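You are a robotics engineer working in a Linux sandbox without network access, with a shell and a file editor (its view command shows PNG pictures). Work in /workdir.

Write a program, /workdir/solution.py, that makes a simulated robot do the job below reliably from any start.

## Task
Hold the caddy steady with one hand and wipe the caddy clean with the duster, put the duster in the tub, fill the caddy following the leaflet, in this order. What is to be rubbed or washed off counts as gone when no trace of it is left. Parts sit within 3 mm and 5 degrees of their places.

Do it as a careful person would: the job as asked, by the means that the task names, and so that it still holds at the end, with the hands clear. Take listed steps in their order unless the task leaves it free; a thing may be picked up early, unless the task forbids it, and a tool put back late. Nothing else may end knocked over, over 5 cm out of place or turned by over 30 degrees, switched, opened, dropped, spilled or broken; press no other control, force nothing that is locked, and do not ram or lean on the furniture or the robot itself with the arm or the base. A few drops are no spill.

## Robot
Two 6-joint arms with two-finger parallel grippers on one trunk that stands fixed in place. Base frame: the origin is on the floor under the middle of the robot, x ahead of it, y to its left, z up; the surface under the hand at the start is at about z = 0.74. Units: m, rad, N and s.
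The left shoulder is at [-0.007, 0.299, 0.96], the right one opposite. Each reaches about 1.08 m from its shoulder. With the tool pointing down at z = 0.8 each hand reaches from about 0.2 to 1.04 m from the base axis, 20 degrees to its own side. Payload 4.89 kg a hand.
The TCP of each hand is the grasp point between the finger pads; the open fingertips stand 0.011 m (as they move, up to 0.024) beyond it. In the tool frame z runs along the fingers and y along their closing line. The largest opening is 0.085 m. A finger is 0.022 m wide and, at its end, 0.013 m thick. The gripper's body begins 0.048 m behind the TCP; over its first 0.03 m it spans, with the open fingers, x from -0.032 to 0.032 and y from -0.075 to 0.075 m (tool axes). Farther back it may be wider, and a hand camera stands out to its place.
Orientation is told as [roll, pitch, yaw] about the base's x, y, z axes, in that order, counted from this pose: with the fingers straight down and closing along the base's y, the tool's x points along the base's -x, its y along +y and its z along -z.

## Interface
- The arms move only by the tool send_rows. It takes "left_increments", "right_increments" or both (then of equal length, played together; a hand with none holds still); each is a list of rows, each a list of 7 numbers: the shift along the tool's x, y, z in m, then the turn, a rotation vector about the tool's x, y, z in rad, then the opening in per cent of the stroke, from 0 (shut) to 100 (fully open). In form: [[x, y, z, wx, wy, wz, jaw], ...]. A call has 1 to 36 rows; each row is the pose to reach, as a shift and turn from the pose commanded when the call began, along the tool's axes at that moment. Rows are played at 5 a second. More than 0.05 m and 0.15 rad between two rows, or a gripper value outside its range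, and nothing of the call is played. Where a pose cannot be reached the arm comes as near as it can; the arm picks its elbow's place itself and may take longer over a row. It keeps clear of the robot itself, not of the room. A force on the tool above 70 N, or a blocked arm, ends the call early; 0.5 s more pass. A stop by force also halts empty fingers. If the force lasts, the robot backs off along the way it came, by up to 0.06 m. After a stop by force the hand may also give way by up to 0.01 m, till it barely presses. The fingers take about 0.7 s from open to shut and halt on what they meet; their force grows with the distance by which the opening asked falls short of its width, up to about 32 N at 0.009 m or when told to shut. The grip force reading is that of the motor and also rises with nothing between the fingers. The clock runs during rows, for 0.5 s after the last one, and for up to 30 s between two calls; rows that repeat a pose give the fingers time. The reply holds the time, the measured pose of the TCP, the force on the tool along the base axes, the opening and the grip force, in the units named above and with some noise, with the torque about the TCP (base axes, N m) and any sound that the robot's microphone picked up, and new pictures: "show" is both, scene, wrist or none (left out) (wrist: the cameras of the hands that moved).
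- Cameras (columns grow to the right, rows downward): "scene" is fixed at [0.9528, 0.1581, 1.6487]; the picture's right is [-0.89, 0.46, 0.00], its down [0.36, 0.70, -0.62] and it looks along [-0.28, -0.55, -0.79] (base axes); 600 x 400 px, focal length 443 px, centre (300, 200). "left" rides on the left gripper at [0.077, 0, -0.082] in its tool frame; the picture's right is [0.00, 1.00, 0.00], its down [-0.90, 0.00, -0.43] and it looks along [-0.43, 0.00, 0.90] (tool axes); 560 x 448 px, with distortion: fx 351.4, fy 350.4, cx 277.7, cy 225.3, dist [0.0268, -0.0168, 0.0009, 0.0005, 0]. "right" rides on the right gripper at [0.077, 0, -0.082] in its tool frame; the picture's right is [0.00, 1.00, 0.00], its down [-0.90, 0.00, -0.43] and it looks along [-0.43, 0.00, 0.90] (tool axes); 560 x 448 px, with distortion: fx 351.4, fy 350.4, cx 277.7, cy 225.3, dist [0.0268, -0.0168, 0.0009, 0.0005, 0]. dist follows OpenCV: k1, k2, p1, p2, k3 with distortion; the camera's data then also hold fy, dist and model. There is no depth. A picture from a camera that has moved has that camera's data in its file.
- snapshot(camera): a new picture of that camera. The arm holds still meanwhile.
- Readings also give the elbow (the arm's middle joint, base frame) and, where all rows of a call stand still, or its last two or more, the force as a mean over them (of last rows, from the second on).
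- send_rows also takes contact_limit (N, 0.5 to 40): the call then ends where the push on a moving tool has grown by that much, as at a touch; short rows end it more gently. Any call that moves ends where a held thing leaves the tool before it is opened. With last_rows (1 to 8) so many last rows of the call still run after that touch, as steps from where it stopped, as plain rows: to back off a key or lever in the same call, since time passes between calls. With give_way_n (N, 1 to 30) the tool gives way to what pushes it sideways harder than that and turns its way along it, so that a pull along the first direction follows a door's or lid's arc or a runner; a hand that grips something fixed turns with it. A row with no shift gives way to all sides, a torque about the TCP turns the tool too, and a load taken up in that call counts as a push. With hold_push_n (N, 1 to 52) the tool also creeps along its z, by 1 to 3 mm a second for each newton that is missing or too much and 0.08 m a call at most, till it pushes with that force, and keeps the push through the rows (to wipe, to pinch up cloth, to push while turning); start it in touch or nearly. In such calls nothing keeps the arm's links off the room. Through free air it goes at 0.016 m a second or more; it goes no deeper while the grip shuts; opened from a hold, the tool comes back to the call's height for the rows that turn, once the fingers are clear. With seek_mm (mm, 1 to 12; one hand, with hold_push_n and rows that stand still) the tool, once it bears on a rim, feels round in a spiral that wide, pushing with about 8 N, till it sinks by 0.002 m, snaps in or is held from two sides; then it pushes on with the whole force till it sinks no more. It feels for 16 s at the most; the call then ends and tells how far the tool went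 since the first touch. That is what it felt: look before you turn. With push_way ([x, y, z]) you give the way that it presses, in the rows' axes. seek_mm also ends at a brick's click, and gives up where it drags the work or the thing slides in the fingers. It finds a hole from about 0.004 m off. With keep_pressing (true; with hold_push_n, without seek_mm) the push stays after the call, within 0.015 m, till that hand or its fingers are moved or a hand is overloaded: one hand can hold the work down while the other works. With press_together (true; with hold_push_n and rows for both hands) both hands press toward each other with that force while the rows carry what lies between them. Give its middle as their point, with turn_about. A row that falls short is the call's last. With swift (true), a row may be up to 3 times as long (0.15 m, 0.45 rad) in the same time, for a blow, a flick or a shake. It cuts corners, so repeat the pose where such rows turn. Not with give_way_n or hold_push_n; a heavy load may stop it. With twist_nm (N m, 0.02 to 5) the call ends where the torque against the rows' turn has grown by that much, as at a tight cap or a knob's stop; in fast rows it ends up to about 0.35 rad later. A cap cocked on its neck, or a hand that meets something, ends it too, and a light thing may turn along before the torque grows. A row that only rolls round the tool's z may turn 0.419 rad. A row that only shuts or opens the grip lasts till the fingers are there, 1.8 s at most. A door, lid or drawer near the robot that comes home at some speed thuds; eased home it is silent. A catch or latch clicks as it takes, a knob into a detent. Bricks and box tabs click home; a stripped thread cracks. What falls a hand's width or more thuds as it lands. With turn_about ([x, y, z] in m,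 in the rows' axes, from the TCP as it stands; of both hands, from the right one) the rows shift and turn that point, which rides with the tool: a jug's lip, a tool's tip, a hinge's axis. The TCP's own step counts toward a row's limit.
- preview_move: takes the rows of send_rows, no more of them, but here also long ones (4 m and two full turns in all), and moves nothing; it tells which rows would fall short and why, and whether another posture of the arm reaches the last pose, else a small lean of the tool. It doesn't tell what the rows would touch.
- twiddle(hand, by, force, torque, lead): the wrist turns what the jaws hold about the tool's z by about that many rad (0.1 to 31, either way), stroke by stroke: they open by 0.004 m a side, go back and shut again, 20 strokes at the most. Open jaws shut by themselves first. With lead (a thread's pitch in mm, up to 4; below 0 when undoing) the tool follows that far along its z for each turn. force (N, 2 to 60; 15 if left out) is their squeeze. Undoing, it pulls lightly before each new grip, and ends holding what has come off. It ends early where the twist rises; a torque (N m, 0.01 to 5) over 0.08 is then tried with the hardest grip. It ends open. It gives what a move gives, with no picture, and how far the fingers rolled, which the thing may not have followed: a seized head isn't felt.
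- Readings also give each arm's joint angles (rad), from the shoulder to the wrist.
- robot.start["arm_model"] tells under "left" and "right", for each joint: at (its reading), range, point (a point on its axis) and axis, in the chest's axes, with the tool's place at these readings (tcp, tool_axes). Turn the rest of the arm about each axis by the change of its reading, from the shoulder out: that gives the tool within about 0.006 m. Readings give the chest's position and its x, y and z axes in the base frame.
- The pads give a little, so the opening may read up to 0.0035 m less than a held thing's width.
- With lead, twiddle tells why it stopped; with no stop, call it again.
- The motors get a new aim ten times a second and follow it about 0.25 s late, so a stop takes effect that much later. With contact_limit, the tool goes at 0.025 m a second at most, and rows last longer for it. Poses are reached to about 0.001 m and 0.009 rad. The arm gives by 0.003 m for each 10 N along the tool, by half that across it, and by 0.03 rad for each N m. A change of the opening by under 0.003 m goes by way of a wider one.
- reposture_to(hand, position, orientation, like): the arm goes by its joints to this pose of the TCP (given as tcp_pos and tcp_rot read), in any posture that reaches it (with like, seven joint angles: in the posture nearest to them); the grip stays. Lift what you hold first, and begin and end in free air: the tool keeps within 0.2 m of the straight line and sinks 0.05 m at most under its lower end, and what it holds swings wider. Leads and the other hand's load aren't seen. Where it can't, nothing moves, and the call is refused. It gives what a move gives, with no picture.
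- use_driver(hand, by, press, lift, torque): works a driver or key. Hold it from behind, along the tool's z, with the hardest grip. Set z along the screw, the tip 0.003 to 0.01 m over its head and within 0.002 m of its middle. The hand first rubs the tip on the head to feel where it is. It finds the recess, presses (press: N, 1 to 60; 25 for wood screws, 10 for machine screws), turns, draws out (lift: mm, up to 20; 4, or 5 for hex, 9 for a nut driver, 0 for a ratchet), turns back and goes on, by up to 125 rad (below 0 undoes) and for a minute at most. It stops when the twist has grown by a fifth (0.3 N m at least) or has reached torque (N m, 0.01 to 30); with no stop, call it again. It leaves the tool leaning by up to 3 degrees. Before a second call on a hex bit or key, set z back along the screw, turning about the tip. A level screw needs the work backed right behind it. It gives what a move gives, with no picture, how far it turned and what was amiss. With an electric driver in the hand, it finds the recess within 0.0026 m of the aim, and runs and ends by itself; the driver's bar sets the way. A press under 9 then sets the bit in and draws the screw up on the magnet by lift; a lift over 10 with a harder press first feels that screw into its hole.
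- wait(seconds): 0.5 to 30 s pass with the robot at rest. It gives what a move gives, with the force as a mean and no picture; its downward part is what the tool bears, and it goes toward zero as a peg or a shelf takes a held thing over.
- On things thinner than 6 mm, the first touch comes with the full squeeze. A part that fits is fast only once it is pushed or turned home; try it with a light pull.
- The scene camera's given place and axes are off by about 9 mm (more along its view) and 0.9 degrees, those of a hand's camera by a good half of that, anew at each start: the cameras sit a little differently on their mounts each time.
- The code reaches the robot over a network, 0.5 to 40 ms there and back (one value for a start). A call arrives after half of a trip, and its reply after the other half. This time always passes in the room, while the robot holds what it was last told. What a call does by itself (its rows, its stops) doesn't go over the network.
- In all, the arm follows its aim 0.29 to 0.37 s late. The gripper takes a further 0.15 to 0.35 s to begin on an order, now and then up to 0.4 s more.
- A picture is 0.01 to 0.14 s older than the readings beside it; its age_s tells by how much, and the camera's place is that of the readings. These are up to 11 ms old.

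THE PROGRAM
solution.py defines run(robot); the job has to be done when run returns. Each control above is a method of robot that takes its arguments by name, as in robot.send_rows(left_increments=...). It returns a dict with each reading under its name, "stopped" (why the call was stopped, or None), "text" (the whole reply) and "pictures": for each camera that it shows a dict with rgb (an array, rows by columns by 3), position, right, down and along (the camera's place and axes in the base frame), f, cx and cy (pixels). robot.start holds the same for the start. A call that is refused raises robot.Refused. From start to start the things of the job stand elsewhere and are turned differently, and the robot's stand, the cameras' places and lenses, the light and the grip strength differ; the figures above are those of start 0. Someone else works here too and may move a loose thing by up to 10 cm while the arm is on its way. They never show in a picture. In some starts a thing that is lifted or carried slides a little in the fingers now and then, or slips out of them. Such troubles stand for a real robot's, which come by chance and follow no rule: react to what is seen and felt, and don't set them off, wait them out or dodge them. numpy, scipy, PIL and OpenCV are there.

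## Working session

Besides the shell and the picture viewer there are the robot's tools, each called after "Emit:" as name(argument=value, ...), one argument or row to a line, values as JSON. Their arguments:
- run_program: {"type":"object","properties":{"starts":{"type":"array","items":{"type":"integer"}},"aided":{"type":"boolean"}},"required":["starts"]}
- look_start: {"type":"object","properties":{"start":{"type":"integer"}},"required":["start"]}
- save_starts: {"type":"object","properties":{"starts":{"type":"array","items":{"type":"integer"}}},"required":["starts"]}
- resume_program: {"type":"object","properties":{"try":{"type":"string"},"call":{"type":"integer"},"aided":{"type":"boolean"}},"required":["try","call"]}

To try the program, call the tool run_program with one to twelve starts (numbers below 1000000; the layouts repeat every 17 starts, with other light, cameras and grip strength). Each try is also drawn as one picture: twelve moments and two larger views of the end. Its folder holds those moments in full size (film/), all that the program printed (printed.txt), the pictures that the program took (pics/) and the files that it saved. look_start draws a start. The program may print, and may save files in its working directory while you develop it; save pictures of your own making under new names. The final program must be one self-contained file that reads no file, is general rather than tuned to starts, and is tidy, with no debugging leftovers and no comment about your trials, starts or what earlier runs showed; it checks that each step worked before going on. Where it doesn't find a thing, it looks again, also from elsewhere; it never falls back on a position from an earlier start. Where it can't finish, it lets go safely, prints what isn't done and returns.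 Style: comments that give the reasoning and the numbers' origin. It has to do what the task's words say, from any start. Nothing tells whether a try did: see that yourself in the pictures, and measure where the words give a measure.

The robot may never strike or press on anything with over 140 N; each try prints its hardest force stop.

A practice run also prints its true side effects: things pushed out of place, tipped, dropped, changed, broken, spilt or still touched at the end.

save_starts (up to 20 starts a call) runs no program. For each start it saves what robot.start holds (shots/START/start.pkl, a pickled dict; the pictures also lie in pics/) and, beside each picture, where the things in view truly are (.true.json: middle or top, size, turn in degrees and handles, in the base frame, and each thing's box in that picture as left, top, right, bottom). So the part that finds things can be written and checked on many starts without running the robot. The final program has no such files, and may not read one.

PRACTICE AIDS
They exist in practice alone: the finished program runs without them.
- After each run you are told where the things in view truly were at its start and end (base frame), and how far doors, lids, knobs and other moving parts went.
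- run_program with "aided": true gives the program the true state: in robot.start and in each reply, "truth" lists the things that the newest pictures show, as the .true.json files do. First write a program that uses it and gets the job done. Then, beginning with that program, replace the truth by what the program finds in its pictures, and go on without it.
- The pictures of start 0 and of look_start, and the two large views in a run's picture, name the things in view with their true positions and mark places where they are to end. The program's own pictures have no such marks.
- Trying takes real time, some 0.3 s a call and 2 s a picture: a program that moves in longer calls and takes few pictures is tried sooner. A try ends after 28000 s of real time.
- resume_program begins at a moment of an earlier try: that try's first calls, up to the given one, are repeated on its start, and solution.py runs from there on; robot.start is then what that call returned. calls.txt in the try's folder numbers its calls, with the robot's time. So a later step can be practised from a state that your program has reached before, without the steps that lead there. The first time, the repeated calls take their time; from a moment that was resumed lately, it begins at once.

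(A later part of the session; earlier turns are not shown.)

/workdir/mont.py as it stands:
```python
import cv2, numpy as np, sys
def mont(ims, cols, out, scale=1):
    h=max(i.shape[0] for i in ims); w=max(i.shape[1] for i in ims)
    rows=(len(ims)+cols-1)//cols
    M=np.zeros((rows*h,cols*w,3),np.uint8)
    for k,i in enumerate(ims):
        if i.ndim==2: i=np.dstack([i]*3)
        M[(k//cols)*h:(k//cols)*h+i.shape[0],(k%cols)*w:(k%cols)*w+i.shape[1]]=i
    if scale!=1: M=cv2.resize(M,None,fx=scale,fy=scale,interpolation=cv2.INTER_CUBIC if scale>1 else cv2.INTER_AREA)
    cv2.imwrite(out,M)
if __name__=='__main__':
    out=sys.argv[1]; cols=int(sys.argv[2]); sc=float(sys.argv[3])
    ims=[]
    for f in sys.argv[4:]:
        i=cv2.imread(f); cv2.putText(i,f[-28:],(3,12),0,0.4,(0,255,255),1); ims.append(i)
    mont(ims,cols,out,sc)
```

```bash
cd /workdir && sed -n 1,400p p3_job.py
```

```text
# ------------------------------------------------------------------- looking

SURE = 0.6      # a fit's worth from which a close view counts as showing the thing
MOVED = 0.14    # a thing may be moved by 10 cm, and a first sighting be 4 cm off


class Part(Thing):
    """A thing that goes into the caddy, gripped `depth` deep across one of its `axes`."""

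    def __init__(self, name, shape, x, y, z=CADDY_FLOOR, yaw=0.0, axes=(1,), depth=0.016):
        super().__init__(name, shape)
        self.goal = upright(x, y, z, yaw)       # its place in the caddy's frame
        self.entry = RIM - z                    # so high over it, it is level with the rim
        self.axes, self.depth = axes, depth
        self.twins = [pose(), upright(0, 0, 0, np.pi)]      # turns that leave it the same
        if shape is DIVIDER:
            self.twins += [shape.upturned @ twin for twin in self.twins]
        self.misses = []                        # tool poses at which the fingers missed it


class Room:
    """What is known of the things, and the ways to look for them."""

    def __init__(self, robot):
        self.robot, self.readings = robot, dict(robot.start)
        self.arms = [Arm(robot, name, self.readings) for name in ('left', 'right')]
        self.caddy, self.tub = Thing('caddy', CADDY), Thing('tub', TUB)
        self.duster = Thing('duster', DUSTER)
        # A divider is best gripped by its edges: so the hand can lean towards its stand.
        self.dividers = [Part('divider', DIVIDER, POCKET_X, y, yaw=np.pi / 2, axes=(1, 0, 2))
                         for y in (-SLOT_Y, SLOT_Y)]
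        self.pack = Part('tissue pack', PACK, REAR_X, 0, axes=(0,))
        # The lid is a 9 mm plate on a 6 mm plug, half of which is in when the fingers meet the rim.
        self.lid = Part('lid', LID, REAR_X, 0, RIM - 0.006, axes=(0,), depth=0.011)
        self.pots = [Part(colour + ' pot', Pot(colour), POCKET_X, y, depth=0.015)
                     for colour, y in (('purple', -POCKET_Y), ('orange', 0), ('green', POCKET_Y))]
        self.parts = [*self.dividers, self.pack, self.lid, *self.pots]
        self.shelf = None       # where the pack stood at first, turned like the trays

    def other(self, arm):
        return self.arms[arm is self.arms[0]]

    def nearest(self, point):
        """The arm nearest to a point, a free one if there is any."""
        return min(self.arms, key=lambda arm: (bool(arm.load), length(point - arm.shoulder)))

    def carrier(self):
        return next((arm for arm in self.arms if arm.load), None)

    def use(self, arm):
        """Clear the way for an arm, and let it pass over a fallen part that sticks up."""
        held = [each.load for each in self.arms]
        arm.ceiling = self.other(arm).ceiling = max([ALOFT] + [
            apply(frame, thing.shape.corners)[:, 2].max() + 0.023
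            for thing, frame, _ in self.bodies() if thing not in held])
        if not self.other(arm).load:
            self.other(arm).park()
        return arm

    def bodies(self):
        held = {arm.load: arm.tool @ arm.hold for arm in self.arms if arm.load}
        standing = {thing: thing.pose for thing in (self.caddy, self.tub, *self.parts)
                    if thing.pose is not None}
        return [(thing, frame, thing.shape.boxes) for thing, frame in {**standing, **held}.items()]

    def view(self, arm=None):
        """A new picture from an arm's camera, or else from the scene camera."""
        name = arm.name if arm else 'scene'
        self.readings.update(self.robot.snapshot(camera=name))
        hands = [(None, each.tool, hand_boxes(each.width)[:6 if each is arm else None])
                 for each in self.arms]
        return View(self.readings['pictures'][name], arm and arm.mount, self.bodies() + hands)

    def note(self, thing, frame, rough=False):
        """Record a thing's pose; what is in the caddy moves with it."""
        if rough:
            frame = upright(*frame[:2, 3], TABLE + thing.shape.foot, yaw_of(frame))
        if thing is self.caddy:
            for part in self.parts:
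                if part.inside:
                    part.pose = frame @ inverse(thing.pose) @ part.pose
        thing.pose = frame

    def sightings(self, view, thing, middle, radius, least):
        """Fits of a thing in a view, without those that lie on another part."""
        others = [part for part in self.parts if thing in self.parts and part is not thing
                  and part.pose is not None]
        return [fit for fit in detect(view, thing, middle, radius, 4 if thing in self.dividers else 2)
                if fit.worth >= least and fit.spread < 0.008
                and not any((np.abs(apply(inverse(part.pose), fit.pose[:3, 3]))
                             < part.shape.size / 2 + 0.012)[:2].all() for part in others)]

    def stayed(self, view, thing):
        """Refine a well-known pose from a view that may show only some of the thing, in any light."""
        fit = Fit([view], thing, thing.pose, (0.002, 0.002, 0, 0, 0, 0.02), reach=6, any_ground=True)
        stayed = not view.rough and fit.support >= 0.65 and apart(fit.pose, thing.pose) < 0.004
        if stayed:
            self.note(thing, fit.pose)
        return stayed

    def recognise(self, view, thing, middle=None):
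        """Update a standing thing from a close view; tells whether the view shows it."""
        if thing.pose is not None:
            fit = measure(view, thing, thing.pose)
            clear = fit.worth >= SURE and fit.spread < 0.005
            if clear:
                self.note(thing, fit.pose, view.rough)
            # Shadows can reverse the edges of the grey caddy, and dim those of a dark pot.
            if (thing is self.caddy or not clear) and fit.colour > 0.4 and self.stayed(view, thing):
                return True
            if clear:
                return True
        middle, radius = (thing.pose[:3, 3], MOVED) if middle is None else (middle, 0.28)
        for fit in self.sightings(view, thing, middle, radius, SURE)[:1]:
            self.note(thing, fit.pose, view.rough)
            return True
        return False

    def look(self, arm, point, distance=0.27, spin=0.0):
        try:
            self.use(arm).travel(arm.viewpoint(point, distance, spin), STROKE)
        except Setback:
            if self.readings['stopped']:    # falling short only gives another viewpoint
                raise
        return self.view(arm)

    def overviews(self, near):
        """Ever wider views, each with the middle and radius of the region to search."""
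        if near is not None:
            for spin in (0.0, 1.2, -1.2):
                yield self.look(self.nearest(near), near, 0.40, spin), near, 0.28
        free = [arm for arm in self.arms if not arm.load]
        for arm in free:
            arm.park()
        yield self.view(), np.array([0.7, 0.0, TABLE]), 0.8
        for arm in free:
            for azimuth in (-0.6, 0.0, 0.6):
                point = arm.shoulder * (1, 1, 0) + turn(UP * azimuth) @ (0.75, 0, TABLE)
                yield self.look(arm, point, 0.50), point, 0.45

    def confirm(self, thing, guess):
        """Look from close by where a thing is thought to be, and follow it if it lies aside."""
        before = thing.pose
        self.note(thing, guess, rough=guess is not before)
        for _ in range(3):
            guess, top = thing.pose, apply(thing.pose, UP * thing.shape.height)
            if not self.recognise(self.look(self.nearest(top), top), thing):
                break
            if apart(thing.pose, guess) < 0.04:
                return True
        thing.pose = before
        return False

    def study(self, part, point):
        """Look from three sides at what may be a fallen part; tells whether it is."""
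        views = [self.look(self.nearest(point), point, 0.30, spin) for spin in (0.0, 1.5, -1.5)]
        fit = any_attitude(views, part, point)
        if fit is None or fit.support < 0.7:
            return False
        part.pose = fit.pose
        return True

    def locate(self, thing, near=None):
        """Measure a thing, looking for it as widely as it takes."""
        if thing.pose is not None:
            if self.confirm(thing, thing.pose):
                return
            near = np.append(thing.pose[:2, 3], TABLE)
        studied = []
        for view, middle, radius in self.overviews(near):
            for fit in self.sightings(view, thing, middle, radius, 0.4)[:2]:
                if self.confirm(thing, fit.pose):
                    return
            for point in likely_spots(view, thing, middle, radius) if thing in self.parts else []:
                # A pot may roll for a while, so a spot gets a second chance.
                if sum(length(point - each) < 0.04 for each in studied) < 2:
                    studied.append(point)
                    if self.study(thing, point):
                        return
        raise Setback(f'the {thing.name} was not found')

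    def calibrate(self, arm):
        """Fit the camera's mount, and the caddy with it, to views from four sides."""
        views, seeds = [], []
        # Aiming beside the middle tells a roll of the camera from a turn of the caddy.
        for spin, lean, y in ((0, 0.25, 0.045), (1.5, -0.1, 0), (-1.5, -0.1, 0), (0, -0.35, -0.045)):
            top = apply(self.caddy.pose, (0, y, RIM))
            self.use(arm).travel(arm.viewpoint(top, 0.25, spin, lean), opening=STROKE)
            view = self.view(arm)
            # The mount may be 7 mm off, so each view first gets a pose of its own.
            for fit in self.sightings(view, self.caddy, top, MOVED, 0.5)[:1]:
                views.append(view)
                seeds.append(fit.pose)
        fit = len(views) >= 3 and Fit(views, self.caddy, self.caddy.pose, (0.02, 0.02, 0, 0, 0, 0.2),
                                      reach=4, mount_slack=(0.005,) * 3 + (0.01,) * 3, seeds=seeds)
        if not fit or fit.support < 0.55:
            raise Setback(f'the {arm.name} camera could not be calibrated')
        arm.mount = fit.mount
        self.note(self.caddy, fit.pose)

    def survey(self):
        """Sight the large things with the scene camera, and calibrate the hands' cameras."""
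        view = self.view()
        for thing in (self.caddy, self.tub, self.pack, self.lid):
            if thing.pose is None:
                for fit in self.sightings(view, thing, (0.7, 0.0), 0.8, 0.5)[:1]:
                    self.note(thing, fit.pose, rough=True)
        self.locate(self.caddy)
        first = self.nearest(self.caddy.pose[:3, 3])
        for arm in (first, self.other(first)):
            if arm.mount is None:
                self.calibrate(arm)

    def survey_parts(self):
        """Find the lid and the pots from over the pack, and the dividers from over the pots."""
        self.locate(self.pack)
        middle = self.pack.pose[:3, 3]
        for parts, distance in (([self.lid, *self.pots], 0.36), (self.dividers, 0.27)):
            view = self.look(self.nearest(middle), middle, distance)
            for part in [part for part in parts if not self.recognise(view, part, middle)]:
                self.locate(part, middle)
            middle = np.mean([apply(pot.pose, UP * 0.07) for pot in self.pots], axis=0)
        # The right divider goes into the right slot, which the right arm can reach.
        self.dividers[0].pose, self.dividers[1].pose = sorted(
            (divider.pose for divider in self.dividers), key=lambda frame: bearing(frame[:3, 3]))
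        yaws = [yaw_of(part.pose) for part in (*self.dividers, self.pack, self.lid)]
        self.shelf = upright(*self.pack.pose[:3, 3], np.median(yaws))

    def clearance(self, tool, width, gripped):
        """The least distance from the hand at a pose to the table and the things."""
        hand = hand_boxes(width)
        points = apply(tool, lattice(hand, 4))
        gaps = [points[:, 2].min() - TABLE]
        for thing, frame, boxes in self.bodies():
            if thing is not gripped and apart(frame, tool) < 0.4:
                gaps += [gap(points, frame, boxes), gap(apply(frame, thing.shape.points), tool, hand)]
        return min(gaps)


# -------------------------------------------------------------------- wiping

def cloth_map(view, middle, radius, z):
    """A level grid of points 3 mm apart, and which of them show the duster.

    The trays are nearly as blue, but have only half the table's brightness.
    """
    grid = level_grid(middle, radius, z, 0.003)
    flat, seen = view.flatten(view.colour('blue') * (view.rgb.mean(2) > 0.55 * view.grey), grid)
    cloth = ((flat > 0.5) & seen).astype(np.uint8)
    for operation in (cv2.MORPH_CLOSE, cv2.MORPH_OPEN):
        cloth = cv2.morphologyEx(cloth, operation, np.ones((3, 3), np.uint8))
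    return grid, cloth


def cloth_middle(view, middle, radius):
    """The point of the table that lies deepest inside the duster's outline, if it shows."""
    grid, cloth = cloth_map(view, middle, radius, TABLE + 0.01)
    depth = 0.003 * cv2.distanceTransform(np.pad(cloth, 1), cv2.DIST_L2, 5)[1:-1, 1:-1]
    if depth.max() < 0.018:
        return None
    _, labels = cv2.connectedComponents((depth > 0.7 * depth.max()).astype(np.uint8))
    return grid[labels == labels.flat[depth.argmax()]].mean(0) - UP * 0.01


def specks(view, caddy):
    """Dark spots on the caddy's front wall, a row (y, z) each."""
    step = 0.0005
    y, z = np.meshgrid(np.arange(-0.104, 0.104, step), np.arange(0.003, RIM - 0.003, step))
    grid = apply(caddy.pose, np.dstack([np.full_like(y, FRONT_WALL), y, z]))
    flat = cv2.GaussianBlur(view.flatten(np.log(view.rgb.mean(2) + 8), grid)[0], (0, 0), 2.5)
    # The lesser curvature of the brightness: high at a spot, zero along a shadow's edge.
    yy, zz, yz = (cv2.Sobel(flat, cv2.CV_32F, *order) / 4 for order in ((2, 0), (0, 2), (1, 1)))
    depth = 25 * ((yy + zz) / 2 - np.hypot((yy - zz) / 2, yz))
    logo = cv2.dilate(view.flatten(view.colour('green'), grid)[0], np.ones((17, 17))) > 0.5
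    found = (depth == cv2.dilate(depth, np.ones((9, 9)))) & ~logo & (z > 0.008) & (z < RIM - 0.007)
    print('   specks', np.c_[1000 * y, ].shape and np.c_[1000 * y[found], 1000 * z[found], 1000 * depth[found]][np.argsort(-depth[found])[:22]].round().astype(int).tolist())
    found &= depth > 0.04
    return np.c_[y[found], z[found]]


class Wiping:
    """Wipes the caddy with one hand while the other holds it, and stows the duster."""
    OPENING = 0.06      # gathers a fold about 10 mm thick

    def __init__(self, room):
        self.room, self.caddy, self.duster = room, room.caddy, room.duster
        self.lay = None     # where the duster lay at first: a free spot of the table

    def find(self):
        """The duster's middle, as measured from straight above."""
        room, duster = self.room, self.duster
        if duster.pose is None:
            views = chain([(room.view(), (0.7, 0.0), 0.8)], room.overviews(self.caddy.pose[:3, 3]))
        else:
            views = room.overviews(duster.pose[:3, 3])
        for view, middle, radius in views:
            point = cloth_middle(view, middle, radius)
            if point is not None:
                point = cloth_middle(room.look(room.nearest(point), point, 0.33), point, 0.2)
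            if point is not None:
                duster.pose = pose(point)
                return point
        raise Setback('the duster was not found')

    def pinch(self, arm, point):
        """Press the open fingers onto the duster, gather a fold and lift it."""
        for _ in range(3):
            tool = arm.leaning(point, self.OPENING)
            if tool is None:
                raise Setback(f'the {arm.name} hand cannot reach the duster')
            self.room.use(arm).travel(shifted(tool, UP * 0.14), self.OPENING)
            aimed, point = point, cloth_middle(self.room.view(arm), point, 0.2)
            if point is None:
                raise Setback('the duster is not where it was')
            if length(point - aimed) < 0.035:
                break
            self.duster.pose = pose(point)
        arm.move(shifted(tool, UP * 0.06))
        arm.feel(shifted(tool, -UP * 0.003), 3, 0.004)
        arm.press([arm.aim] * 4, 5, -UP)
        arm.press([arm.aim] * 8, 5, -UP, opening=0)
        arm.load, arm.hold, arm.span = self.duster, pose(UP * fingertip(0)), 0.0
        arm.move(arm.aloft(arm.aim), step=0.02)

    def put_down(self, arm, tool):
        """Lower the duster till the tool is at a pose, slowly, so that it piles up there."""
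        arm.travel(arm.aloft(tool))
        arm.move(arm.within_reach(shifted(tool, UP * 0.08)), step=0.02)
        arm.feel(tool, 5, 0.005)
        self.duster.pose = pose((*apply(arm.tool, arm.hold[:3, 3])[:2], TABLE))
        arm.release(0.05, 0.07)

    def inspect(self, arm):
        """The specks on the front wall, seen from 0.2 m and 40 degrees above."""
        for _ in range(3):
            middle = apply(self.caddy.pose, (FRONT_WALL, 0, RIM / 2))
            axes = attitude(yaw_of(self.caddy.pose) - 0.2 * arm.side, 0.42)
            self.room.use(arm).travel(
                arm.aloft(pose(middle - axes @ (CAMERA + 0.21 * SIGHT), axes)), STROKE)
            view, before = self.room.view(arm), self.caddy.pose
            if not self.room.recognise(view, self.caddy):
                self.room.locate(self.caddy)
            elif apart(self.caddy.pose, before) < 0.015:
                return specks(view, self.caddy)
        raise Setback("the caddy's wall could not be seen")

    def hold(self, arm):
        """Grip the middle wall between two slots, leaning away from the wiping hand."""
        def grip():
            for y, lean in product((0, POCKET_Y * arm.side), (0.45, 0.55, 0.65, 0.75)):
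                point = (MIDDLE_WALL, y - arm.side * 0.012 * np.tan(lean), RIM - 0.027)
                tool = self.caddy.pose @ tips_at(point, attitude(-arm.side * np.pi / 2, lean), 0.005)
                if arm.reaches(tool) and arm.reaches(tool @ pose((0, 0, -0.085))):
                    return tool
            raise Setback(f'the {arm.name} hand cannot reach the caddy')

        planned = grip()
        arm.travel(planned @ pose((0, 0, -0.085)), 0.03)
        if not self.room.recognise(self.room.view(arm), self.caddy) or apart(grip(), planned) > 0.015:
            raise Setback('the caddy is not where it was')
        arm.move(grip() @ pose((0, 0, -0.045)))
        touched = arm.feel(grip(), 5, 0.005)
        if not touched:
            arm.grip(0)
        if touched or not 0.0015 < arm.width < 0.008:      # the wall is 5 mm thick
            self.let_go(arm)
            raise Setback("the fingers missed the caddy's wall")

    def let_go(self, arm):
        arm.grip(0.03)
        arm.move(arm.aim @ pose((0, 0, -0.06)), step=0.015)

    def rub(self, arm, spots):
        """Wipe to and fro over the spots with 4 N, in lanes from the top down and up again."""
        spots = np.vstack([spots, (-0.05, 0.03), (0.05, 0.06)])
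        ends = np.clip((spots[:, 0].min() - 0.02, spots[:, 0].max() + 0.02), -0.1, 0.1)
        # The cloth is squeezed down the wall, so it also wipes 3 cm under the fingertips.
        lanes = np.linspace(spots[:, 1].max(), max(0.028, spots[:, 1].min()), 3)
        frame, axes = self.caddy.pose, attitude(0.0, 0.8)

        def tool(x, y, z):
            return frame @ tips_at(np.array([x, y, z]), axes, 0)

        y, far = ends[::-arm.side]
        arm.travel(tool(FRONT_WALL - 0.07, y, lanes[0] + 0.03))
        # The gathered cloth flattens to about 2 cm.
        arm.move(tool(FRONT_WALL - 0.028, y, lanes[0]), step=0.01)
        arm.press([arm.aim] * 6, 4, frame[:3, 0])
        for z in (*lanes, *lanes[::-1]):
            x = apply(inverse(frame) @ arm.aim, UP * fingertip(0))[0]
            arm.press([tool(x, y, z), tool(x, far, z)], 4, frame[:3, 0], step=0.015)
            y, far = far, y
        arm.move(tool(FRONT_WALL - 0.07, y, lanes[0] + 0.03), step=0.02)

    def wipe(self):
        room, wiper = self.room, self.room.carrier()
        if not wiper:
            room.locate(room.tub)
```

```bash
cd /workdir && sed -n 400,775p p3_job.py
```

```text
            room.locate(room.tub)
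            point = self.find()
            self.lay = point if self.lay is None else self.lay
            # The hand on the duster's side of the caddy wipes, so that the arms do not cross.
            wiper = room.arms[int(apply(inverse(self.caddy.pose), self.lay)[1] < 0)]
        holder = room.other(wiper)
        spots = self.inspect(holder)
        if not wiper.load:
            self.pinch(wiper, point)
        for _ in range(4):
            self.hold(holder)
            try:
                self.rub(wiper, spots)
            finally:
                wiper.travel(wiper.aloft(wiper.leaning(self.lay, 0)))
                self.let_go(holder)
            spots = self.inspect(holder)
            if not len(spots):
                return
        raise Setback(f'{len(spots)} specks are left on the caddy')

    def over_tub(self, arm):
        """The fingertips 1 cm under the tub's rim, with the duster's fold along the tub."""
        tub = self.room.tub.pose
        return arm.leaning(apply(tub, UP * (TUB.height - 0.01)), 0, yaw_of(tub))

    def stowed(self):
        """Whether the duster lies in the tub with no more than 3 square cm over the rim."""
        room, tub = self.room, self.room.tub
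        top = apply(tub.pose, UP * TUB.height)
        view = room.look(room.nearest(top), top, 0.30)
        room.recognise(view, tub)
        grid, cloth = cloth_map(view, tub.pose[:3, 3], 0.2, top[2])
        points = np.abs(apply(inverse(tub.pose), grid[cloth > 0]))
        inside = (points[:, :2] < TUB.size[:2] / 2 + 0.002).all(1)
        print('   stowed', inside.sum() * 0.09, (~inside).sum() * 0.09)
        return inside.sum() * 0.003 ** 2 > 0.004 and (~inside).sum() * 0.003 ** 2 < 0.0003

    def stow(self):
        room, arm = self.room, self.room.carrier()
        if arm and self.over_tub(arm) is None:      # leave it for the other hand
            self.put_down(arm, arm.leaning(self.lay + UP * 0.035, 0))
        if not room.carrier():
            room.locate(room.tub)
            arm = room.nearest(room.tub.pose[:3, 3])
            self.pinch(arm, self.find())
        for _ in range(3):
            tool, before = self.over_tub(arm), room.tub.pose
            if tool is None:
                raise Setback(f'the {arm.name} hand cannot reach the tub')
            room.use(arm).travel(arm.aloft(shifted(tool, UP * 0.18)))
            room.recognise(room.view(arm), room.tub)
            if apart(room.tub.pose, before) < 0.01:
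                break
        self.put_down(arm, tool)
        if not self.stowed():
            raise Setback('the duster is not wholly in the tub')


# ------------------------------------------------------------------- filling

Grip = namedtuple('Grip', 'cost frame tool width')  # the part's pose, and the tool's in its frame


def lean_of(tool):
    return np.arccos(np.clip(-tool[2, 2], -1, 1))


def lowest_tip(tool, width):
    return apply(tool, lattice(hand_boxes(width)[:2], 2))[:, 2].min()


class Filling:
    """Takes the parts and puts them into the caddy."""
    SPARE = 0.014       # the fingers come down this much wider than the part
    MOST_LEAN = 0.86    # 49 degrees each way are enough to stand up a part that lies

    def __init__(self, room):
        self.room, self.caddy = room, room.caddy
        self.current = None

    def grips(self, part):
        """The ways to grip a part as it stands or lies, leaning about the fingers' closing line.

        The pads are aimed at a point near a face or in the middle, with the tips 8 mm beyond it.
        """
        shape, frames = part.shape, [part.pose]
        spreads = np.maximum(shape.size / 2 + 0.008 - part.depth, 0)
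        if shape.is_round:      # a standing pot is best gripped along its row, a lying one level
            top = part.pose[:3, 2]
            across = unit(np.cross(top, self.room.shelf[:3, 0] if top[2] > 0.9 else UP))
            frames = [pose(part.pose[:3, 3], np.c_[np.cross(across, top), across, top])
                      @ upright(0, 0, 0, yaw) for yaw in np.radians((0, 30, -30, 60, -60, 90))]
            spreads *= UP
        ground = apply(part.pose, shape.corners)[:, 2].min()
        for frame, axis in product(frames, part.axes):
            up, closing, width = frame[2, :3], np.eye(3)[axis], shape.size[axis]
            if abs(up[axis]) > 0.6:
                continue
            points = product(*[np.unique(spread * np.linspace(-1, 1, 5 if spread > 0.05 else 3))
                               for spread in spreads * (1 - closing)])
            for point, lean, sense, beyond in product(
                    points, np.radians(range(-48, 49, 3)), (1, -1), (0.008, 0.004)):
                z = turn(closing * lean) @ unit(closing * up[axis] - up)
                tool = tips_at(shape.middle + point + beyond * z,
                               np.c_[np.cross(sense * closing, z), sense * closing, z], width)
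                if lean_of(frame @ tool) > self.MOST_LEAN or z @ point > 0.002:
                    continue
                rise = max(0, ground + 0.0005 - lowest_tip(frame @ tool, width))
                lever = length(point[:2]) + length(np.cross(point, up))
                cost = (lean_of(frame @ tool) / 2 + 4 * lever + 0.3 * (beyond < 0.008)
                        + 0.5 * (frame is not frames[0]) + part.axes.index(axis)
                        + 2 * sum(np.abs(frame @ tool - miss).max() < 0.2
                                  and apart(frame @ tool, miss) < 0.02 for miss in part.misses))
                yield Grip(cost, frame, shifted(tool, up * rise), width)

    def rests(self, part):
        """Poses, each with a cost, in which to lay a part aside for a better grip.

        The pack's place is free, or else the pack's top is, and both hands reach it. A pot
        or divider is laid with its top towards the robot, so that a leaning hand can take it.
        """
        room, pack = self.room, self.room.pack
        taken = part is not pack and not pack.inside
        ground = pack.pose @ pose(UP * PACK.height) if taken else room.shelf
        if part not in room.dividers:
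            yield 0, ground
        if part not in (pack, room.lid):
            for yaw, side in product(np.radians(range(-120, 121, 30)),
                                     [0] if part.shape.is_round else [0, 1]):
                axes = Rotation.from_euler('zyz', (side * np.pi / 2, -np.pi / 2, yaw)).as_matrix()
                lying = pose((0 if taken else -0.03, 0, part.shape.size[side] / 2), axes)
                yield 0.5 + abs(yaw) + side, ground @ lying @ pose(-part.shape.middle)

    def plan(self, part):
        """The arm, the grip, and the pose to carry the part to; tells whether that is its place.

        The hand leans as little as the arm's reach and the things around allow.
        """
        room = self.room
        grips = [(arm, grip) for grip in self.grips(part) for arm in room.arms
                 if arm.reaches(shifted(grip.frame @ grip.tool, UP * 0.02), 0.002)]

        def options(places, final):
            for (arm, grip), (cost, place), twin in product(grips, places, part.twins):
                start, end = grip.frame @ grip.tool, place @ twin @ grip.tool
                if lean_of(end) > self.MOST_LEAN:
                    continue
                # The fingers stay over the rim, so a part falls the last of the way.
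                fall = max(0, (TABLE + RIM if final else place[2, 3] - 0.03)
                           - lowest_tip(end, grip.width))
                above = shifted(end, UP * (part.entry + 0.015 if final else 0.03))
                # On its way up the part may be drawn in by 2 cm without meeting its neighbours.
                lifted = shifted(start, UP * (ALOFT - part.pose[2, 3]))
                if (fall < 0.035 and arm.reaches(above, 0.005)
                        and arm.posture(lifted)[0] < arm.STRETCH + 0.015):
                    spins = arm.posture(start)[1], arm.posture(above)[1]
                    cost += (grip.cost + lean_of(end) / 2 + 15 * fall
                             + 0.05 * (abs(spins[1] - spins[0]) + abs(spins[0]))
                             + 0.5 * (length(turn_of(inverse(start) @ end)) > 2.2))
                    yield cost, arm, grip, place @ twin

        clearances = {}

        def clear(grip, least):
            if id(grip) not in clearances:
                opening = min(STROKE, grip.width + self.SPARE)
                own = gap(part.shape.points, grip.tool, hand_boxes(grip.width)[6:])
                clearances[id(grip)] = min([own] + [
                    room.clearance(grip.frame @ grip.tool @ pose((0, 0, -back)), opening, part)
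                    for back in (0, 0.025, 0.055) if own > 0])
            return clearances[id(grip)] >= least

        for final in (True, False):
            places = [(0, self.caddy.pose @ part.goal)] if final else list(self.rests(part))
            ranked = sorted(options(places, final), key=lambda option: option[0])
            for least, (_, arm, grip, place) in product((0.003, 0.0008), ranked):
                if clear(grip, least):
                    return arm, grip, place, final
        raise Setback(f'no hand can take the {part.name} where it is')

    def take(self, part, arm, grip):
        """Grip a part and lift it."""
        room, opening = self.room, min(STROKE, grip.width + self.SPARE)
        part.pose = grip.frame
        room.use(arm).travel(grip.frame @ grip.tool @ pose((0, 0, -0.055)), opening)
        if not room.recognise(room.view(arm), part) or apart(part.pose, grip.frame) > 0.015:
            raise Setback(f'the {part.name} is not where it was')
        if part.shape.is_round and part.pose[2, 2] > 0.9:
            part.pose = pose(part.pose[:3, 3], grip.frame[:3, :3])
        tool = part.pose @ grip.tool
        arm.move(tool @ pose((0, 0, -0.035)))
        touched = arm.feel(tool, 5, 0.004)
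        if not touched:
            arm.grip(0)
        if touched or not -0.005 < arm.width - grip.width < 0.002:     # the pads give 3.5 mm
            part.misses.append(tool)
            arm.release(opening, 0.04)
            raise Setback(f'the fingers missed the {part.name}')
        # The fingers have centred the part between them and turned it square to their pads.
        offset = (inverse(arm.tool) @ part.pose - inverse(grip.tool))[:3, 3]
        arm.load, arm.hold = part, shifted(inverse(grip.tool), offset * (1, 0, 1))
        arm.span, part.inside = grip.width, False
        arm.move(shifted(arm.aim, UP * 0.02), step=0.007)

    def sight(self, arm):
        """Measure the part in the hand; tells whether the caddy shows under it as expected."""
        part, view, pads = arm.load, self.room.view(arm), pose(UP * 0.012)

        def fit(x, z, swing):
            # Between the pads the part can slide and swing, but hardly turn any other way.
            slide = pads @ pose((x, 0, z), turn((0, swing, 0))) @ inverse(pads)
            return Fit([view], part, arm.tool @ slide @ arm.hold,
                       (0.005, 0.001, 0.005, 0, 0.08, 0.01), arm.tool @ pads, any_ground=True)

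        best = fit(0, 0, 0)
        if best.support < 0.75:
            slides = product((-0.007, 0, 0.007), (0, 0.006, 0.012), np.arange(-3, 4) * 0.12)
            best = max([best, *starmap(fit, slides)], key=lambda each: each.support)
        if best.support < SURE:
            raise Setback(f'the {part.name} does not show in the hand')
        arm.hold = inverse(arm.tool) @ best.pose
        view.bodies = self.room.bodies() + view.bodies[-2:]
        return self.room.stayed(view, self.caddy)

    def seek_caddy(self, arm):
        """Look past the load, from either side, for a caddy that does not show under it."""
        start = arm.aloft(arm.aim)
        for side in (0.11, -0.11):
            arm.travel(arm.within_reach(shifted(start @ pose((0, side, 0)), UP * 0.07)))
            if self.room.recognise(self.room.view(arm), self.caddy):
                return
        raise Setback('the caddy is not where it was')

    def insert(self, arm, goal):
        """Put the held part at its goal, a pose in the caddy's frame."""
        part, entry = arm.load, arm.load.entry

        def tool(height, offset=(0, 0)):
            return self.caddy.pose @ shifted(goal, (*offset, height)) @ inverse(arm.hold)

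        def height():
            return (inverse(self.caddy.pose) @ arm.tool @ arm.hold - goal)[2, 3]

        self.room.use(arm).travel(arm.aloft(tool(entry)))
        if not self.sight(arm):
            self.seek_caddy(arm)
        if not arm.reaches(tool(entry + 0.012), -0.003):
            raise Setback(f'the {arm.name} hand cannot reach the caddy')
        arm.travel(arm.aloft(tool(entry)))
        if arm.feel(tool(entry + 0.012), 4, 0.005):
            raise Setback(f'something is in the way of the {part.name}')
        arm.move(arm.aim, arm.aim)
        self.sight(arm)
        # The fingers are outside the walls, so they must stay over the rim.
        lowest = max(0.0, TABLE + RIM + 0.001 - lowest_tip(tool(0), arm.width))
        first = max(entry - 0.009, lowest)
        # A divider has 1 mm of play to either side; if a part lands on the rim, try beside it.
        for offset in 0.001 * np.array([(0, 0), (1, 0), (-1, 0), (0, 1), (0, -1), (2, 0), (-2, 0)]):
            arm.move(*[tool(entry + 0.003, offset)] * 2, step=0.005)
            arm.true_up(tool(entry + 0.003, offset))
            if not arm.feel(tool(first, offset), 3, 0.002) or height() < entry - 0.0045:
                break
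        else:
            raise Setback(f'the {part.name} does not go in')
        if first > lowest:
            arm.feel(tool(lowest + 0.001), 8, 0.004)
        if part is self.room.pack or part.shape.is_round:   # nothing guides these
            arm.true_up(tool(lowest))
        part.inside, part.pose = True, self.caddy.pose @ part.goal
        arm.release(arm.span + 0.007, 0.03)

    def set_down(self, arm, place):
        """Lower the held part till it rests at a pose, and let go."""
        part, tool = arm.load, place @ inverse(arm.hold)
        self.room.use(arm).travel(arm.aloft(tool))
        arm.feel(shifted(tool, -UP * 0.001), 4, 0.005)
        part.pose = place
        arm.release(min(STROKE, arm.span + self.SPARE), 0.03)

    def carry(self, part):
        """Take a part to its place, or else to where it can be taken better."""
        arm, grip, place, final = self.plan(part)
        goal = inverse(self.caddy.pose) @ place
        self.take(part, arm, grip)
        if final:
            self.insert(arm, goal)
        else:
            self.set_down(arm, place)

    def examine(self, part):
        """Measure a part in the caddy; tells whether it is within 2 mm and 3 degrees of its place."""
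        room, top = self.room, apply(part.pose, UP * part.shape.height)
        slotted = part in room.dividers
        view = room.look(room.nearest(top), top, 0.2, 1.4 * slotted)
        if not room.recognise(view, self.caddy):
            room.locate(self.caddy)
            raise Setback('the caddy was moved')
        goal = self.caddy.pose @ part.goal
        if slotted:     # it can only stick too high in its slots, which shows from the side
            slack, shifts = (0, 0, 0.005, 0, 0, 0), np.outer((0, 8, 16), UP)
        else:
            slack = (0.004, 0.004, 0, 0, 0, 0.03)
            shifts = np.array([(0, 0, 0), (3, 0, 0), (-3, 0, 0), (0, 4, 0), (0, -4, 0)])
        fit = max((Fit([view], part, shifted(goal, 0.001 * shift), slack, any_ground=True)
                   for shift in shifts), key=lambda each: each.worth)
        error = inverse(goal) @ fit.pose
        print('   check', part.name, (1000 * (inverse(self.caddy.pose) @ fit.pose - part.goal)[:3, 3]).round(1),
              np.degrees(yaw_of(error)).round(1), round(fit.support, 2), round(fit.share, 2), round(fit.colour, 2), round(1000 * fit.spread, 2))
        if fit.worth < SURE:
            part.inside = False
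            raise Setback(f'the {part.name} does not show in its place')
        part.pose = fit.pose
        return length(error[:2, 3]) < 0.002 and error[2, 3] < 0.005 and abs(yaw_of(error)) < 0.05

    def nudge(self, part):
        """Press the shut fingertips on a part's top and draw it into its place."""
        goal = self.caddy.pose @ part.goal
        top = apply(part.pose, UP * part.shape.height)
        arm = self.room.use(self.room.nearest(top))
        tool = arm.leaning(top, 0, yaw_of(goal))
        arm.travel(shifted(tool, UP * 0.02), 0)
        arm.feel(shifted(tool, -UP * 0.006), 3)
        arm.press([arm.aim] * 4, 4, -UP)
        arm.press([shifted(arm.aim, (goal - part.pose)[:3, 3] * (1, 1, 0))] * 4, 4, -UP, step=0.001)
        arm.move(shifted(arm.aim, UP * 0.03), step=0.01)
        part.pose = goal

    def fill(self, part):
        room, arm = self.room, self.room.carrier()
        if arm:
            self.set_down(arm, arm.load.pose)
        if self.current is part:    # after a setback nothing is taken for granted
            room.locate(self.caddy)
        self.current = part
        for _ in range(6):
            if not part.inside:
                room.locate(part)
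                # It may have fallen into its place.
                errors = [inverse(self.caddy.pose @ part.goal) @ part.pose @ twin for twin in part.twins]
                part.inside = any(error[2, 2] > 0.998 and length(error[:3, 3] * (1, 1, 3)) < 0.013
                                  for error in errors)
            if part.inside and self.examine(part):
                return
            if part.inside and not part.shape.is_round:
                self.nudge(part)
            else:
                self.carry(part)
        raise Setback(f'the {part.name} does not sit in its place')


# ------------------------------------------------------------------- the job

def attempt(step):
    for _ in range(6):
        try:
            step()
            return True
        except Setback as setback:
            print('Setback:', setback)
    return False


def run(robot):
    room = Room(robot)
    wiping, filling = Wiping(room), Filling(room)
    steps = [('find the caddy', room.survey), ('wipe the caddy', wiping.wipe),
             ('put the duster in the tub', wiping.stow), ('find the parts', room.survey_parts),
             *[(f'put in the {part.name}', partial(filling.fill, part)) for part in room.parts]]
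    if globals().get('SKIP'): del steps[1:3]
    while steps and attempt(steps[0][1]):
        del steps[0]
    if steps:
        print('Not done:', ', '.join(name for name, _ in steps))
    for arm in room.arms:
        arm.park()
```

```bash
cd /workdir && sed -n 300,362p p1_vision.py; cat lv.py; cat f3.py; cat collect.py
```

```text
        logs = np.log(cv2.GaussianBlur(self.rgb, (0, 0), 0.7) + 4)
        a, b = logs[..., 0] - logs[..., 1], logs[..., 2] - logs[..., 1]
        self.hue, self.saturation = np.degrees(np.arctan2(b, a)), np.hypot(a, b)

    def project(self, points, camera=None):
        local = apply(inverse(self.camera if camera is None else camera), points)
        # Points far out of view are kept where the lens model still holds.
        flat = np.clip(local[..., :2] / np.maximum(local[..., 2:], 0.005), -1.5, 1.5)
        x, y = flat[..., 0], flat[..., 1]
        r, (k1, k2, p1, p2, _) = x * x + y * y, self.lens
        gain = 1 + k1 * r + k2 * r * r
        bent = np.stack([x * gain + 2 * p1 * x * y + p2 * (r + 2 * x * x),
                         y * gain + p1 * (r + 2 * y * y) + 2 * p2 * x * y], -1)
        return bent * self.focal + self.centre

    def frames(self, pixels, margin=4):
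        size = np.array(self.hue.shape[::-1])
        return ((pixels >= margin) & (pixels < size - 1 - margin)).all(-1)

    def shows(self, points, *ignored):
        """Which points are in the picture and behind no body but the things to be ignored."""
        free = self.frames(self.project(points))
        for owner, frame, boxes in self.bodies:
            if owner not in ignored:
                eye = apply(inverse(frame), self.camera[:3, 3])
                rays = apply(inverse(frame), points) - eye + 1e-12
                # Where each ray crosses each box's faces; the boxes are grown by 1 mm.
                cuts = (boxes + [[-0.001], [0.001]] - eye) / rays[:, None, None]
                enter, leave = cuts.min(2).max(2), cuts.max(2).min(2)
                free &= ~((enter < leave) & (enter < 1) & (leave > 0)).any(1)
        return free

    def colour(self, name):
        """For each pixel, from 0 to 1, how well it has this colour."""
        hue, tolerance, least = HUES[name]
        off = np.abs(wrap(self.hue - hue, 360)) / tolerance
        return (np.clip(3 - 2.5 * off, 0, 1) * np.clip(3 * self.saturation / least - 2, 0, 1)
                * (self.rgb.max(2) > 14))

    def flatten(self, image, grid):
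        """The image at a grid of points in space, and which of them are in the picture."""
        pixels = self.project(grid).astype(np.float32)
        return cv2.remap(image.astype(np.float32), pixels, None, cv2.INTER_LINEAR,
                         borderMode=cv2.BORDER_REPLICATE), self.frames(pixels)


def level_grid(middle, radius, z, step):
    ticks = np.arange(-radius, radius + step / 2, step)
    x, y = np.meshgrid(middle[0] + ticks, middle[1] + ticks)
    return np.dstack([x, y, np.full_like(x, z)])


def candidates(view, shape, z, middle, radius, count):
    """Upright poses at height z where the outline of the shape's top matches best.

    The picture is laid flat at the height of the top, so that the outline has its
    true size, and the direction of its gradient is correlated with the outline's.
    """
    step = 0.0025 if radius > 0.3 or shape.size[1] > 0.1 else 0.0015
    half = int(length(shape.size[:2]) / 2 / step) + 2
    grid = level_grid(middle, radius + half * step, z + shape.height, step)
    if shape.colour is None:    # the caddy's rim is a thin light line on grey
        flat, seen = view.flatten(np.log(view.rgb.mean(2) + 12) * (view.saturation < 0.3), grid)
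"""lv.py RUN views [cols scale]: draw logged views with their fits"""
import sys,pickle,glob
exec(open('/workdir/p1_vision.py').read()+open('/workdir/p2_arm.py').read())
from mont import mont
SH={'caddy':CADDY,'tub':TUB,'divider':DIVIDER,'tissue pack':PACK,'lid':LID,**{c+' pot':Pot(c) for c in('purple','orange','green')}}
TH={k:Thing(k,v) for k,v in SH.items()}
def load(run):
    run,_,st=str(run).partition(':')
    return {e['n']:e for e in pickle.load(open(glob.glob(f'runs/{int(run):03d}_start{st or "*"}')[0]+'/log.pkl','rb'))}
def mk(e):
    return View({**e['pic'],'rgb':cv2.imdecode(e['pic']['rgb'],1)},e['mount'],[(TH.get(o),f,b) for o,f,b in e['bodies']])
def draw(v,fits,up=1):
    im=np.clip(v.rgb*150/v.grey,0,255).astype(np.uint8)[:,:,::-1].copy()
    if up!=1: im=cv2.resize(im,None,fx=up,fy=up,interpolation=cv2.INTER_CUBIC)
    for name,P,col in fits:
        if name not in TH: continue
        ed=TH[name].shape.edges((inverse(P)@v.camera)[:3,3]); pts=apply(P,ed[:,:3]); ok=v.shows(pts,TH[name])
        for p,o in zip((v.project(pts)+0.5)*up-0.5,ok):
            cv2.circle(im,tuple(int(x) for x in (p*16).round()),16,col if o else (90,90,90),-1,cv2.LINE_AA,4)
    return im
def crop(v,name,P,up=4,pad=12,marks=True):
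    im=draw(v,[(name,P,(0,255,0))] if marks else [],up)
    px=v.project(apply(P,lattice(TH[name].shape.boxes,2)))
    a=np.maximum(px.min(0)-pad,0).astype(int)*up; b=(px.max(0)+pad).astype(int)*up
    return im[a[1]:b[1],a[0]:b[0]]
if __name__=='__main__':
    L=load(sys.argv[1]); ims=[]
    cols=int(sys.argv[3]) if len(sys.argv)>3 else 3; sc=float(sys.argv[4]) if len(sys.argv)>4 else 1
    for n in eval(sys.argv[2]):
        e=L[n]; best={}
        for name,who,g,P,w in e['fits']:
            k=(name,who=='detect',tuple((P[:2,3]/0.03).round()) if name=='divider' else 0)
            if w>=best.get(k,(0.2,))[0]: best[k]=(w,P)
        fits=[(k[0],P,(0,255,0) if w>=0.7 else (0,0,255)) for k,(w,P) in best.items() if not k[1] or (k[0],False,k[2]) not in best]
        im=draw(mk(e),fits if len(sys.argv)<6 else [],max(1,sc)); cv2.putText(im,str(n),(3,16),0,0.6,(0,255,255),2); ims.append(im)
    mont(ims,cols,'my/a.png',min(1,sc))
exec(open('/workdir/lv.py').read().split("if __name__")[0])
import time
from multiprocessing import Pool
C=pickle.load(open('my/cases.pkl','rb'))
def one(i):
    c=C[i]
    if not c['truth']: return
    th=Thing(c['name'],SH[c['name']]); vs=[mk(e) for e in c['es']]; T=np.array(c['truth']['centre'])
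    vs=[v for v in vs if v.shows(T[None],*TH.values())[0]]
    if len(vs)<2: return
    t=time.time(); mid=np.array([*T[:2]+np.random.default_rng(i).normal(0,0.012,2),TABLE+0.03])
    S=silhouette_poses(vs,th,mid); f=any_attitude(vs,th,mid)
    if f is None: print(i,c['name'],'none'); return
    D=np.round([sticks_show(vs,th,P) for P in (f.pose,f.pose@th.shape.upturned)],3) if th.shape.is_round else ''
    cen=lambda P:(1000*(apply(P,th.shape.middle)-T)).round().astype(int); tilt=lambda P:round(np.degrees(np.arccos(P[2,2])))
    print(i,c['name'],len(vs),'sil',cen(S[0]),tilt(S[0]),'fit',cen(f.pose),tilt(f.pose),'true',c['truth']['tilt'],np.round(f.supports,2),'%.1f %.1fs'%(1000*f.spread,(time.time()-t)/2),D,flush=True)
    ims=[]
    for v in (vs+vs)[:3]:
        im=draw(v,[(c['name'],f.pose,(0,255,0))]); p=v.project(T)
        cv2.circle(im,tuple(v.project(apply(f.pose,UP*th.shape.height)).astype(int).tolist()),4,(0,0,255),-1)
        im=cv2.copyMakeBorder(im,400,400,400,400,cv2.BORDER_CONSTANT); u,w=np.clip(p+400,100,[1260,1148]).astype(int)
        cr=im[w-100:w+100,u-100:u+100].copy(); cv2.putText(cr,str(i),(3,14),0,0.5,(0,255,255),1); ims.append(cr)
    pickle.dump((f.pose,f.support),open(f'my/pose{i}.pkl','wb'))
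    return i,ims
if __name__=='__main__':
    cv2.setNumThreads(1)
    R=[r for r in Pool(2).map(one,eval(sys.argv[1]),1) if r]
    pickle.dump(dict(R),open('my/f3.pkl','wb'))
SEED = 0; CHANCE = dict(divider=0.55, pack=0.6, lid=0.6, pot=0.5)
_ff = Filling.fill
def _fill(self, part):
    try: _ff(self, part)
    except Setback as e:
        if 'slipped' not in str(e): raise
        room = self.room; arm = [a for a in room.arms if a.name in str(e)][0]
        near = np.array([*apply(arm.tool, UP * 0.02)[:2], TABLE + 0.03]); part.pose = None
        room.robot.wait(seconds=3)
        key = {'divider': 'divider', 'tissue pack': 'pack', 'lid': 'lid', 'purple pot': 'tooth', 'orange pot': 'stirrer', 'green pot': 'sugar'}[part.name]
        for spin in (0, 1.5, -1.5):
            v = room.look(room.nearest(near), near, 0.30, spin)
            v.log['fallen'] = (part.name, near)
            _p('FALLEN', v.n, part.name, near.round(3), [{k: t[k] for k in t if k in ('centre', 'yaw', 'tilt')} for t in room.readings['truth'] if key in t['name'] and 'tray' not in t['name']])
Filling.fill = _fill
_att = attempt
def attempt(step): _att(step); return True
```

```bash
cd /workdir && grep -n "STUDY\|DROP\|Setback\|plan\|truth" runs/016_start5/log.txt | cut -c1-260 | tail -60; python3 lv.py 16:5 '[46,47,48]' 3 1 x
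```

```text
37:[  80.7  114s c32]   plan right w56 lean 12>12 tip [ 2.  0. 60.] to (687.7 240.3 743.5 | 0.0 0.0 78.0) True
43:[  96.0  133s c40]   truth pocket divider off [ 0.  0. -1.] yaw -12.0 tilt 0
48:[ 100.8  139s c44]   truth pocket divider off [ 1.  0. -1.] yaw -12.0 tilt 0
64:[ 128.0  167s c56]   plan left w56 lean 21>21 tip [ 3.  0. 61.] to (703.4 312.7 743.5 | 0.0 0.0 78.5) True
70:[ 144.2  186s c64]   truth pocket divider off [-0.  1.  0.] yaw -12.0 tilt 0
75:[ 149.2  194s c68]   truth pocket divider off [ 0.  0. -0.] yaw -12.0 tilt 0
91:[ 173.1  222s c79]   plan left w50 lean 0>0 tip [ 0.  0. 50.] to (757.6 263.8 743.5 | 0.0 0.0 -11.6) True
97:[ 198.9  247s c89]   truth tissue pack off [-0.  1.  1.] yaw -102.0 tilt 0
102:[ 203.7  254s c93]   truth tissue pack off [1. 0. 1.] yaw -102.0 tilt 0
120:[ 229.7  285s c106]   plan left w60 lean 0>0 tip [0. 0. 4.] to (757.1 263.3 816.0 | 0.0 0.0 -11.5) True
126:[ 251.9  303s c114] DROP lid 11 17
127:Setback: the lid slipped out of the left hand
138:[ 281.9  348s c130] STUDY 34 lid [0.752 0.146 0.77 ] (array([0.735, 0.171, 0.829]), array([ 0., -0.,  1.]), array([0.99, 0.82, 0.88])) [([0.736, 0.171, 0.829], 0)]
139:[ 281.9  353s c130]   plan left w60 lean 0>0 tip [ 0. -0.  4.] to (757.4 263.5 816.0 | 0.0 0.0 -11.5) True
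145:[ 307.9  376s c138]   truth slotted lid off [-0.  1.  0.] yaw -101.0 tilt 0
150:[ 312.8  384s c142]   truth slotted lid off [0. 0. 1.] yaw -102.0 tilt 0
167:[ 334.5  413s c152]   plan right w51 lean 3>3 tip [ 0.  0. 80.] to (681.7 203.0 743.5 | 0.0 0.0 -11.5) True
173:[ 347.5  427s c158] DROP purple pot 6 17
175:Setback: the purple pot slipped out of the right hand
186:[ 381.4  475s c175] STUDY 46 purple pot [0.774 0.045 0.77 ] (array([0.768, 0.049, 0.771]), array([ 0.89, -0.46, -0.01]), array([0.64, 0.84, 0.92])) [([0.764, 0.051, 0.771], 90)]
187:[ 381.4  482s c175]   plan left w51 lean 0>0 tip [-8.  0. 48.] to (787.8 -11.2 769.9 | 29.9 -90.0 0.0) False
201:[ 433.7  529s c191]   plan left w51 lean 48>42 tip [-5.  0. 82.] to (681.4 203.4 743.5 | 0.0 0.0 -11.6) True
208:[ 460.2  559s c202]   truth toothpick pot off [-0. -0. -4.] yaw 47.0 tilt 180
214:Setback: something is in the way of the purple pot
227:[ 499.7  617s c216]   plan left w51 lean 48>42 tip [-5.  0. 82.] to (681.5 203.5 743.5 | 0.0 0.0 -11.5) True
234:[ 526.6  652s c227]   truth toothpick pot off [-0. -1. -7.] yaw 45.0 tilt 179
240:Setback: something is in the way of the purple pot
255:[ 583.7  729s c250] STUDY 60 purple pot [ 0.74  -0.042  0.77 ] (array([ 0.739, -0.043,  0.771]), array([-0.87, -0.49, -0.05]), array([0.9 , 0.78, 0.83])) [([0.743, -0.041, 0.771], 90)]
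256:[ 583.7  730s c250]   plan left w51 lean 48>45 tip [-6.  0. 82.] to (681.7 203.5 743.5 | 0.0 0.0 -11.5) True
262:Setback: the purple pot is not where it was
271:[ 619.0  770s c261]   plan left w51 lean 48>45 tip [-6.  0. 82.] to (681.6 203.5 743.5 | 0.0 0.0 -11.6) True
277:Setback: the purple pot is not where it was
286:[ 648.1  805s c271]   plan left w51 lean 48>45 tip [-6.  0. 82.] to (681.5 203.4 743.5 | 0.0 0.0 -11.6) True
292:Setback: the purple pot is not where it was
295:truth errors divider 0.6 -0.0 1; divider 1.1 0.7 1; pack -0.1 0.6 1; lid 0.1 -0.4 -0; tooth 111.9 -226.5 -20; stirrer 223.4 -180.9 6; sugar 260.0 -427.2 6
```

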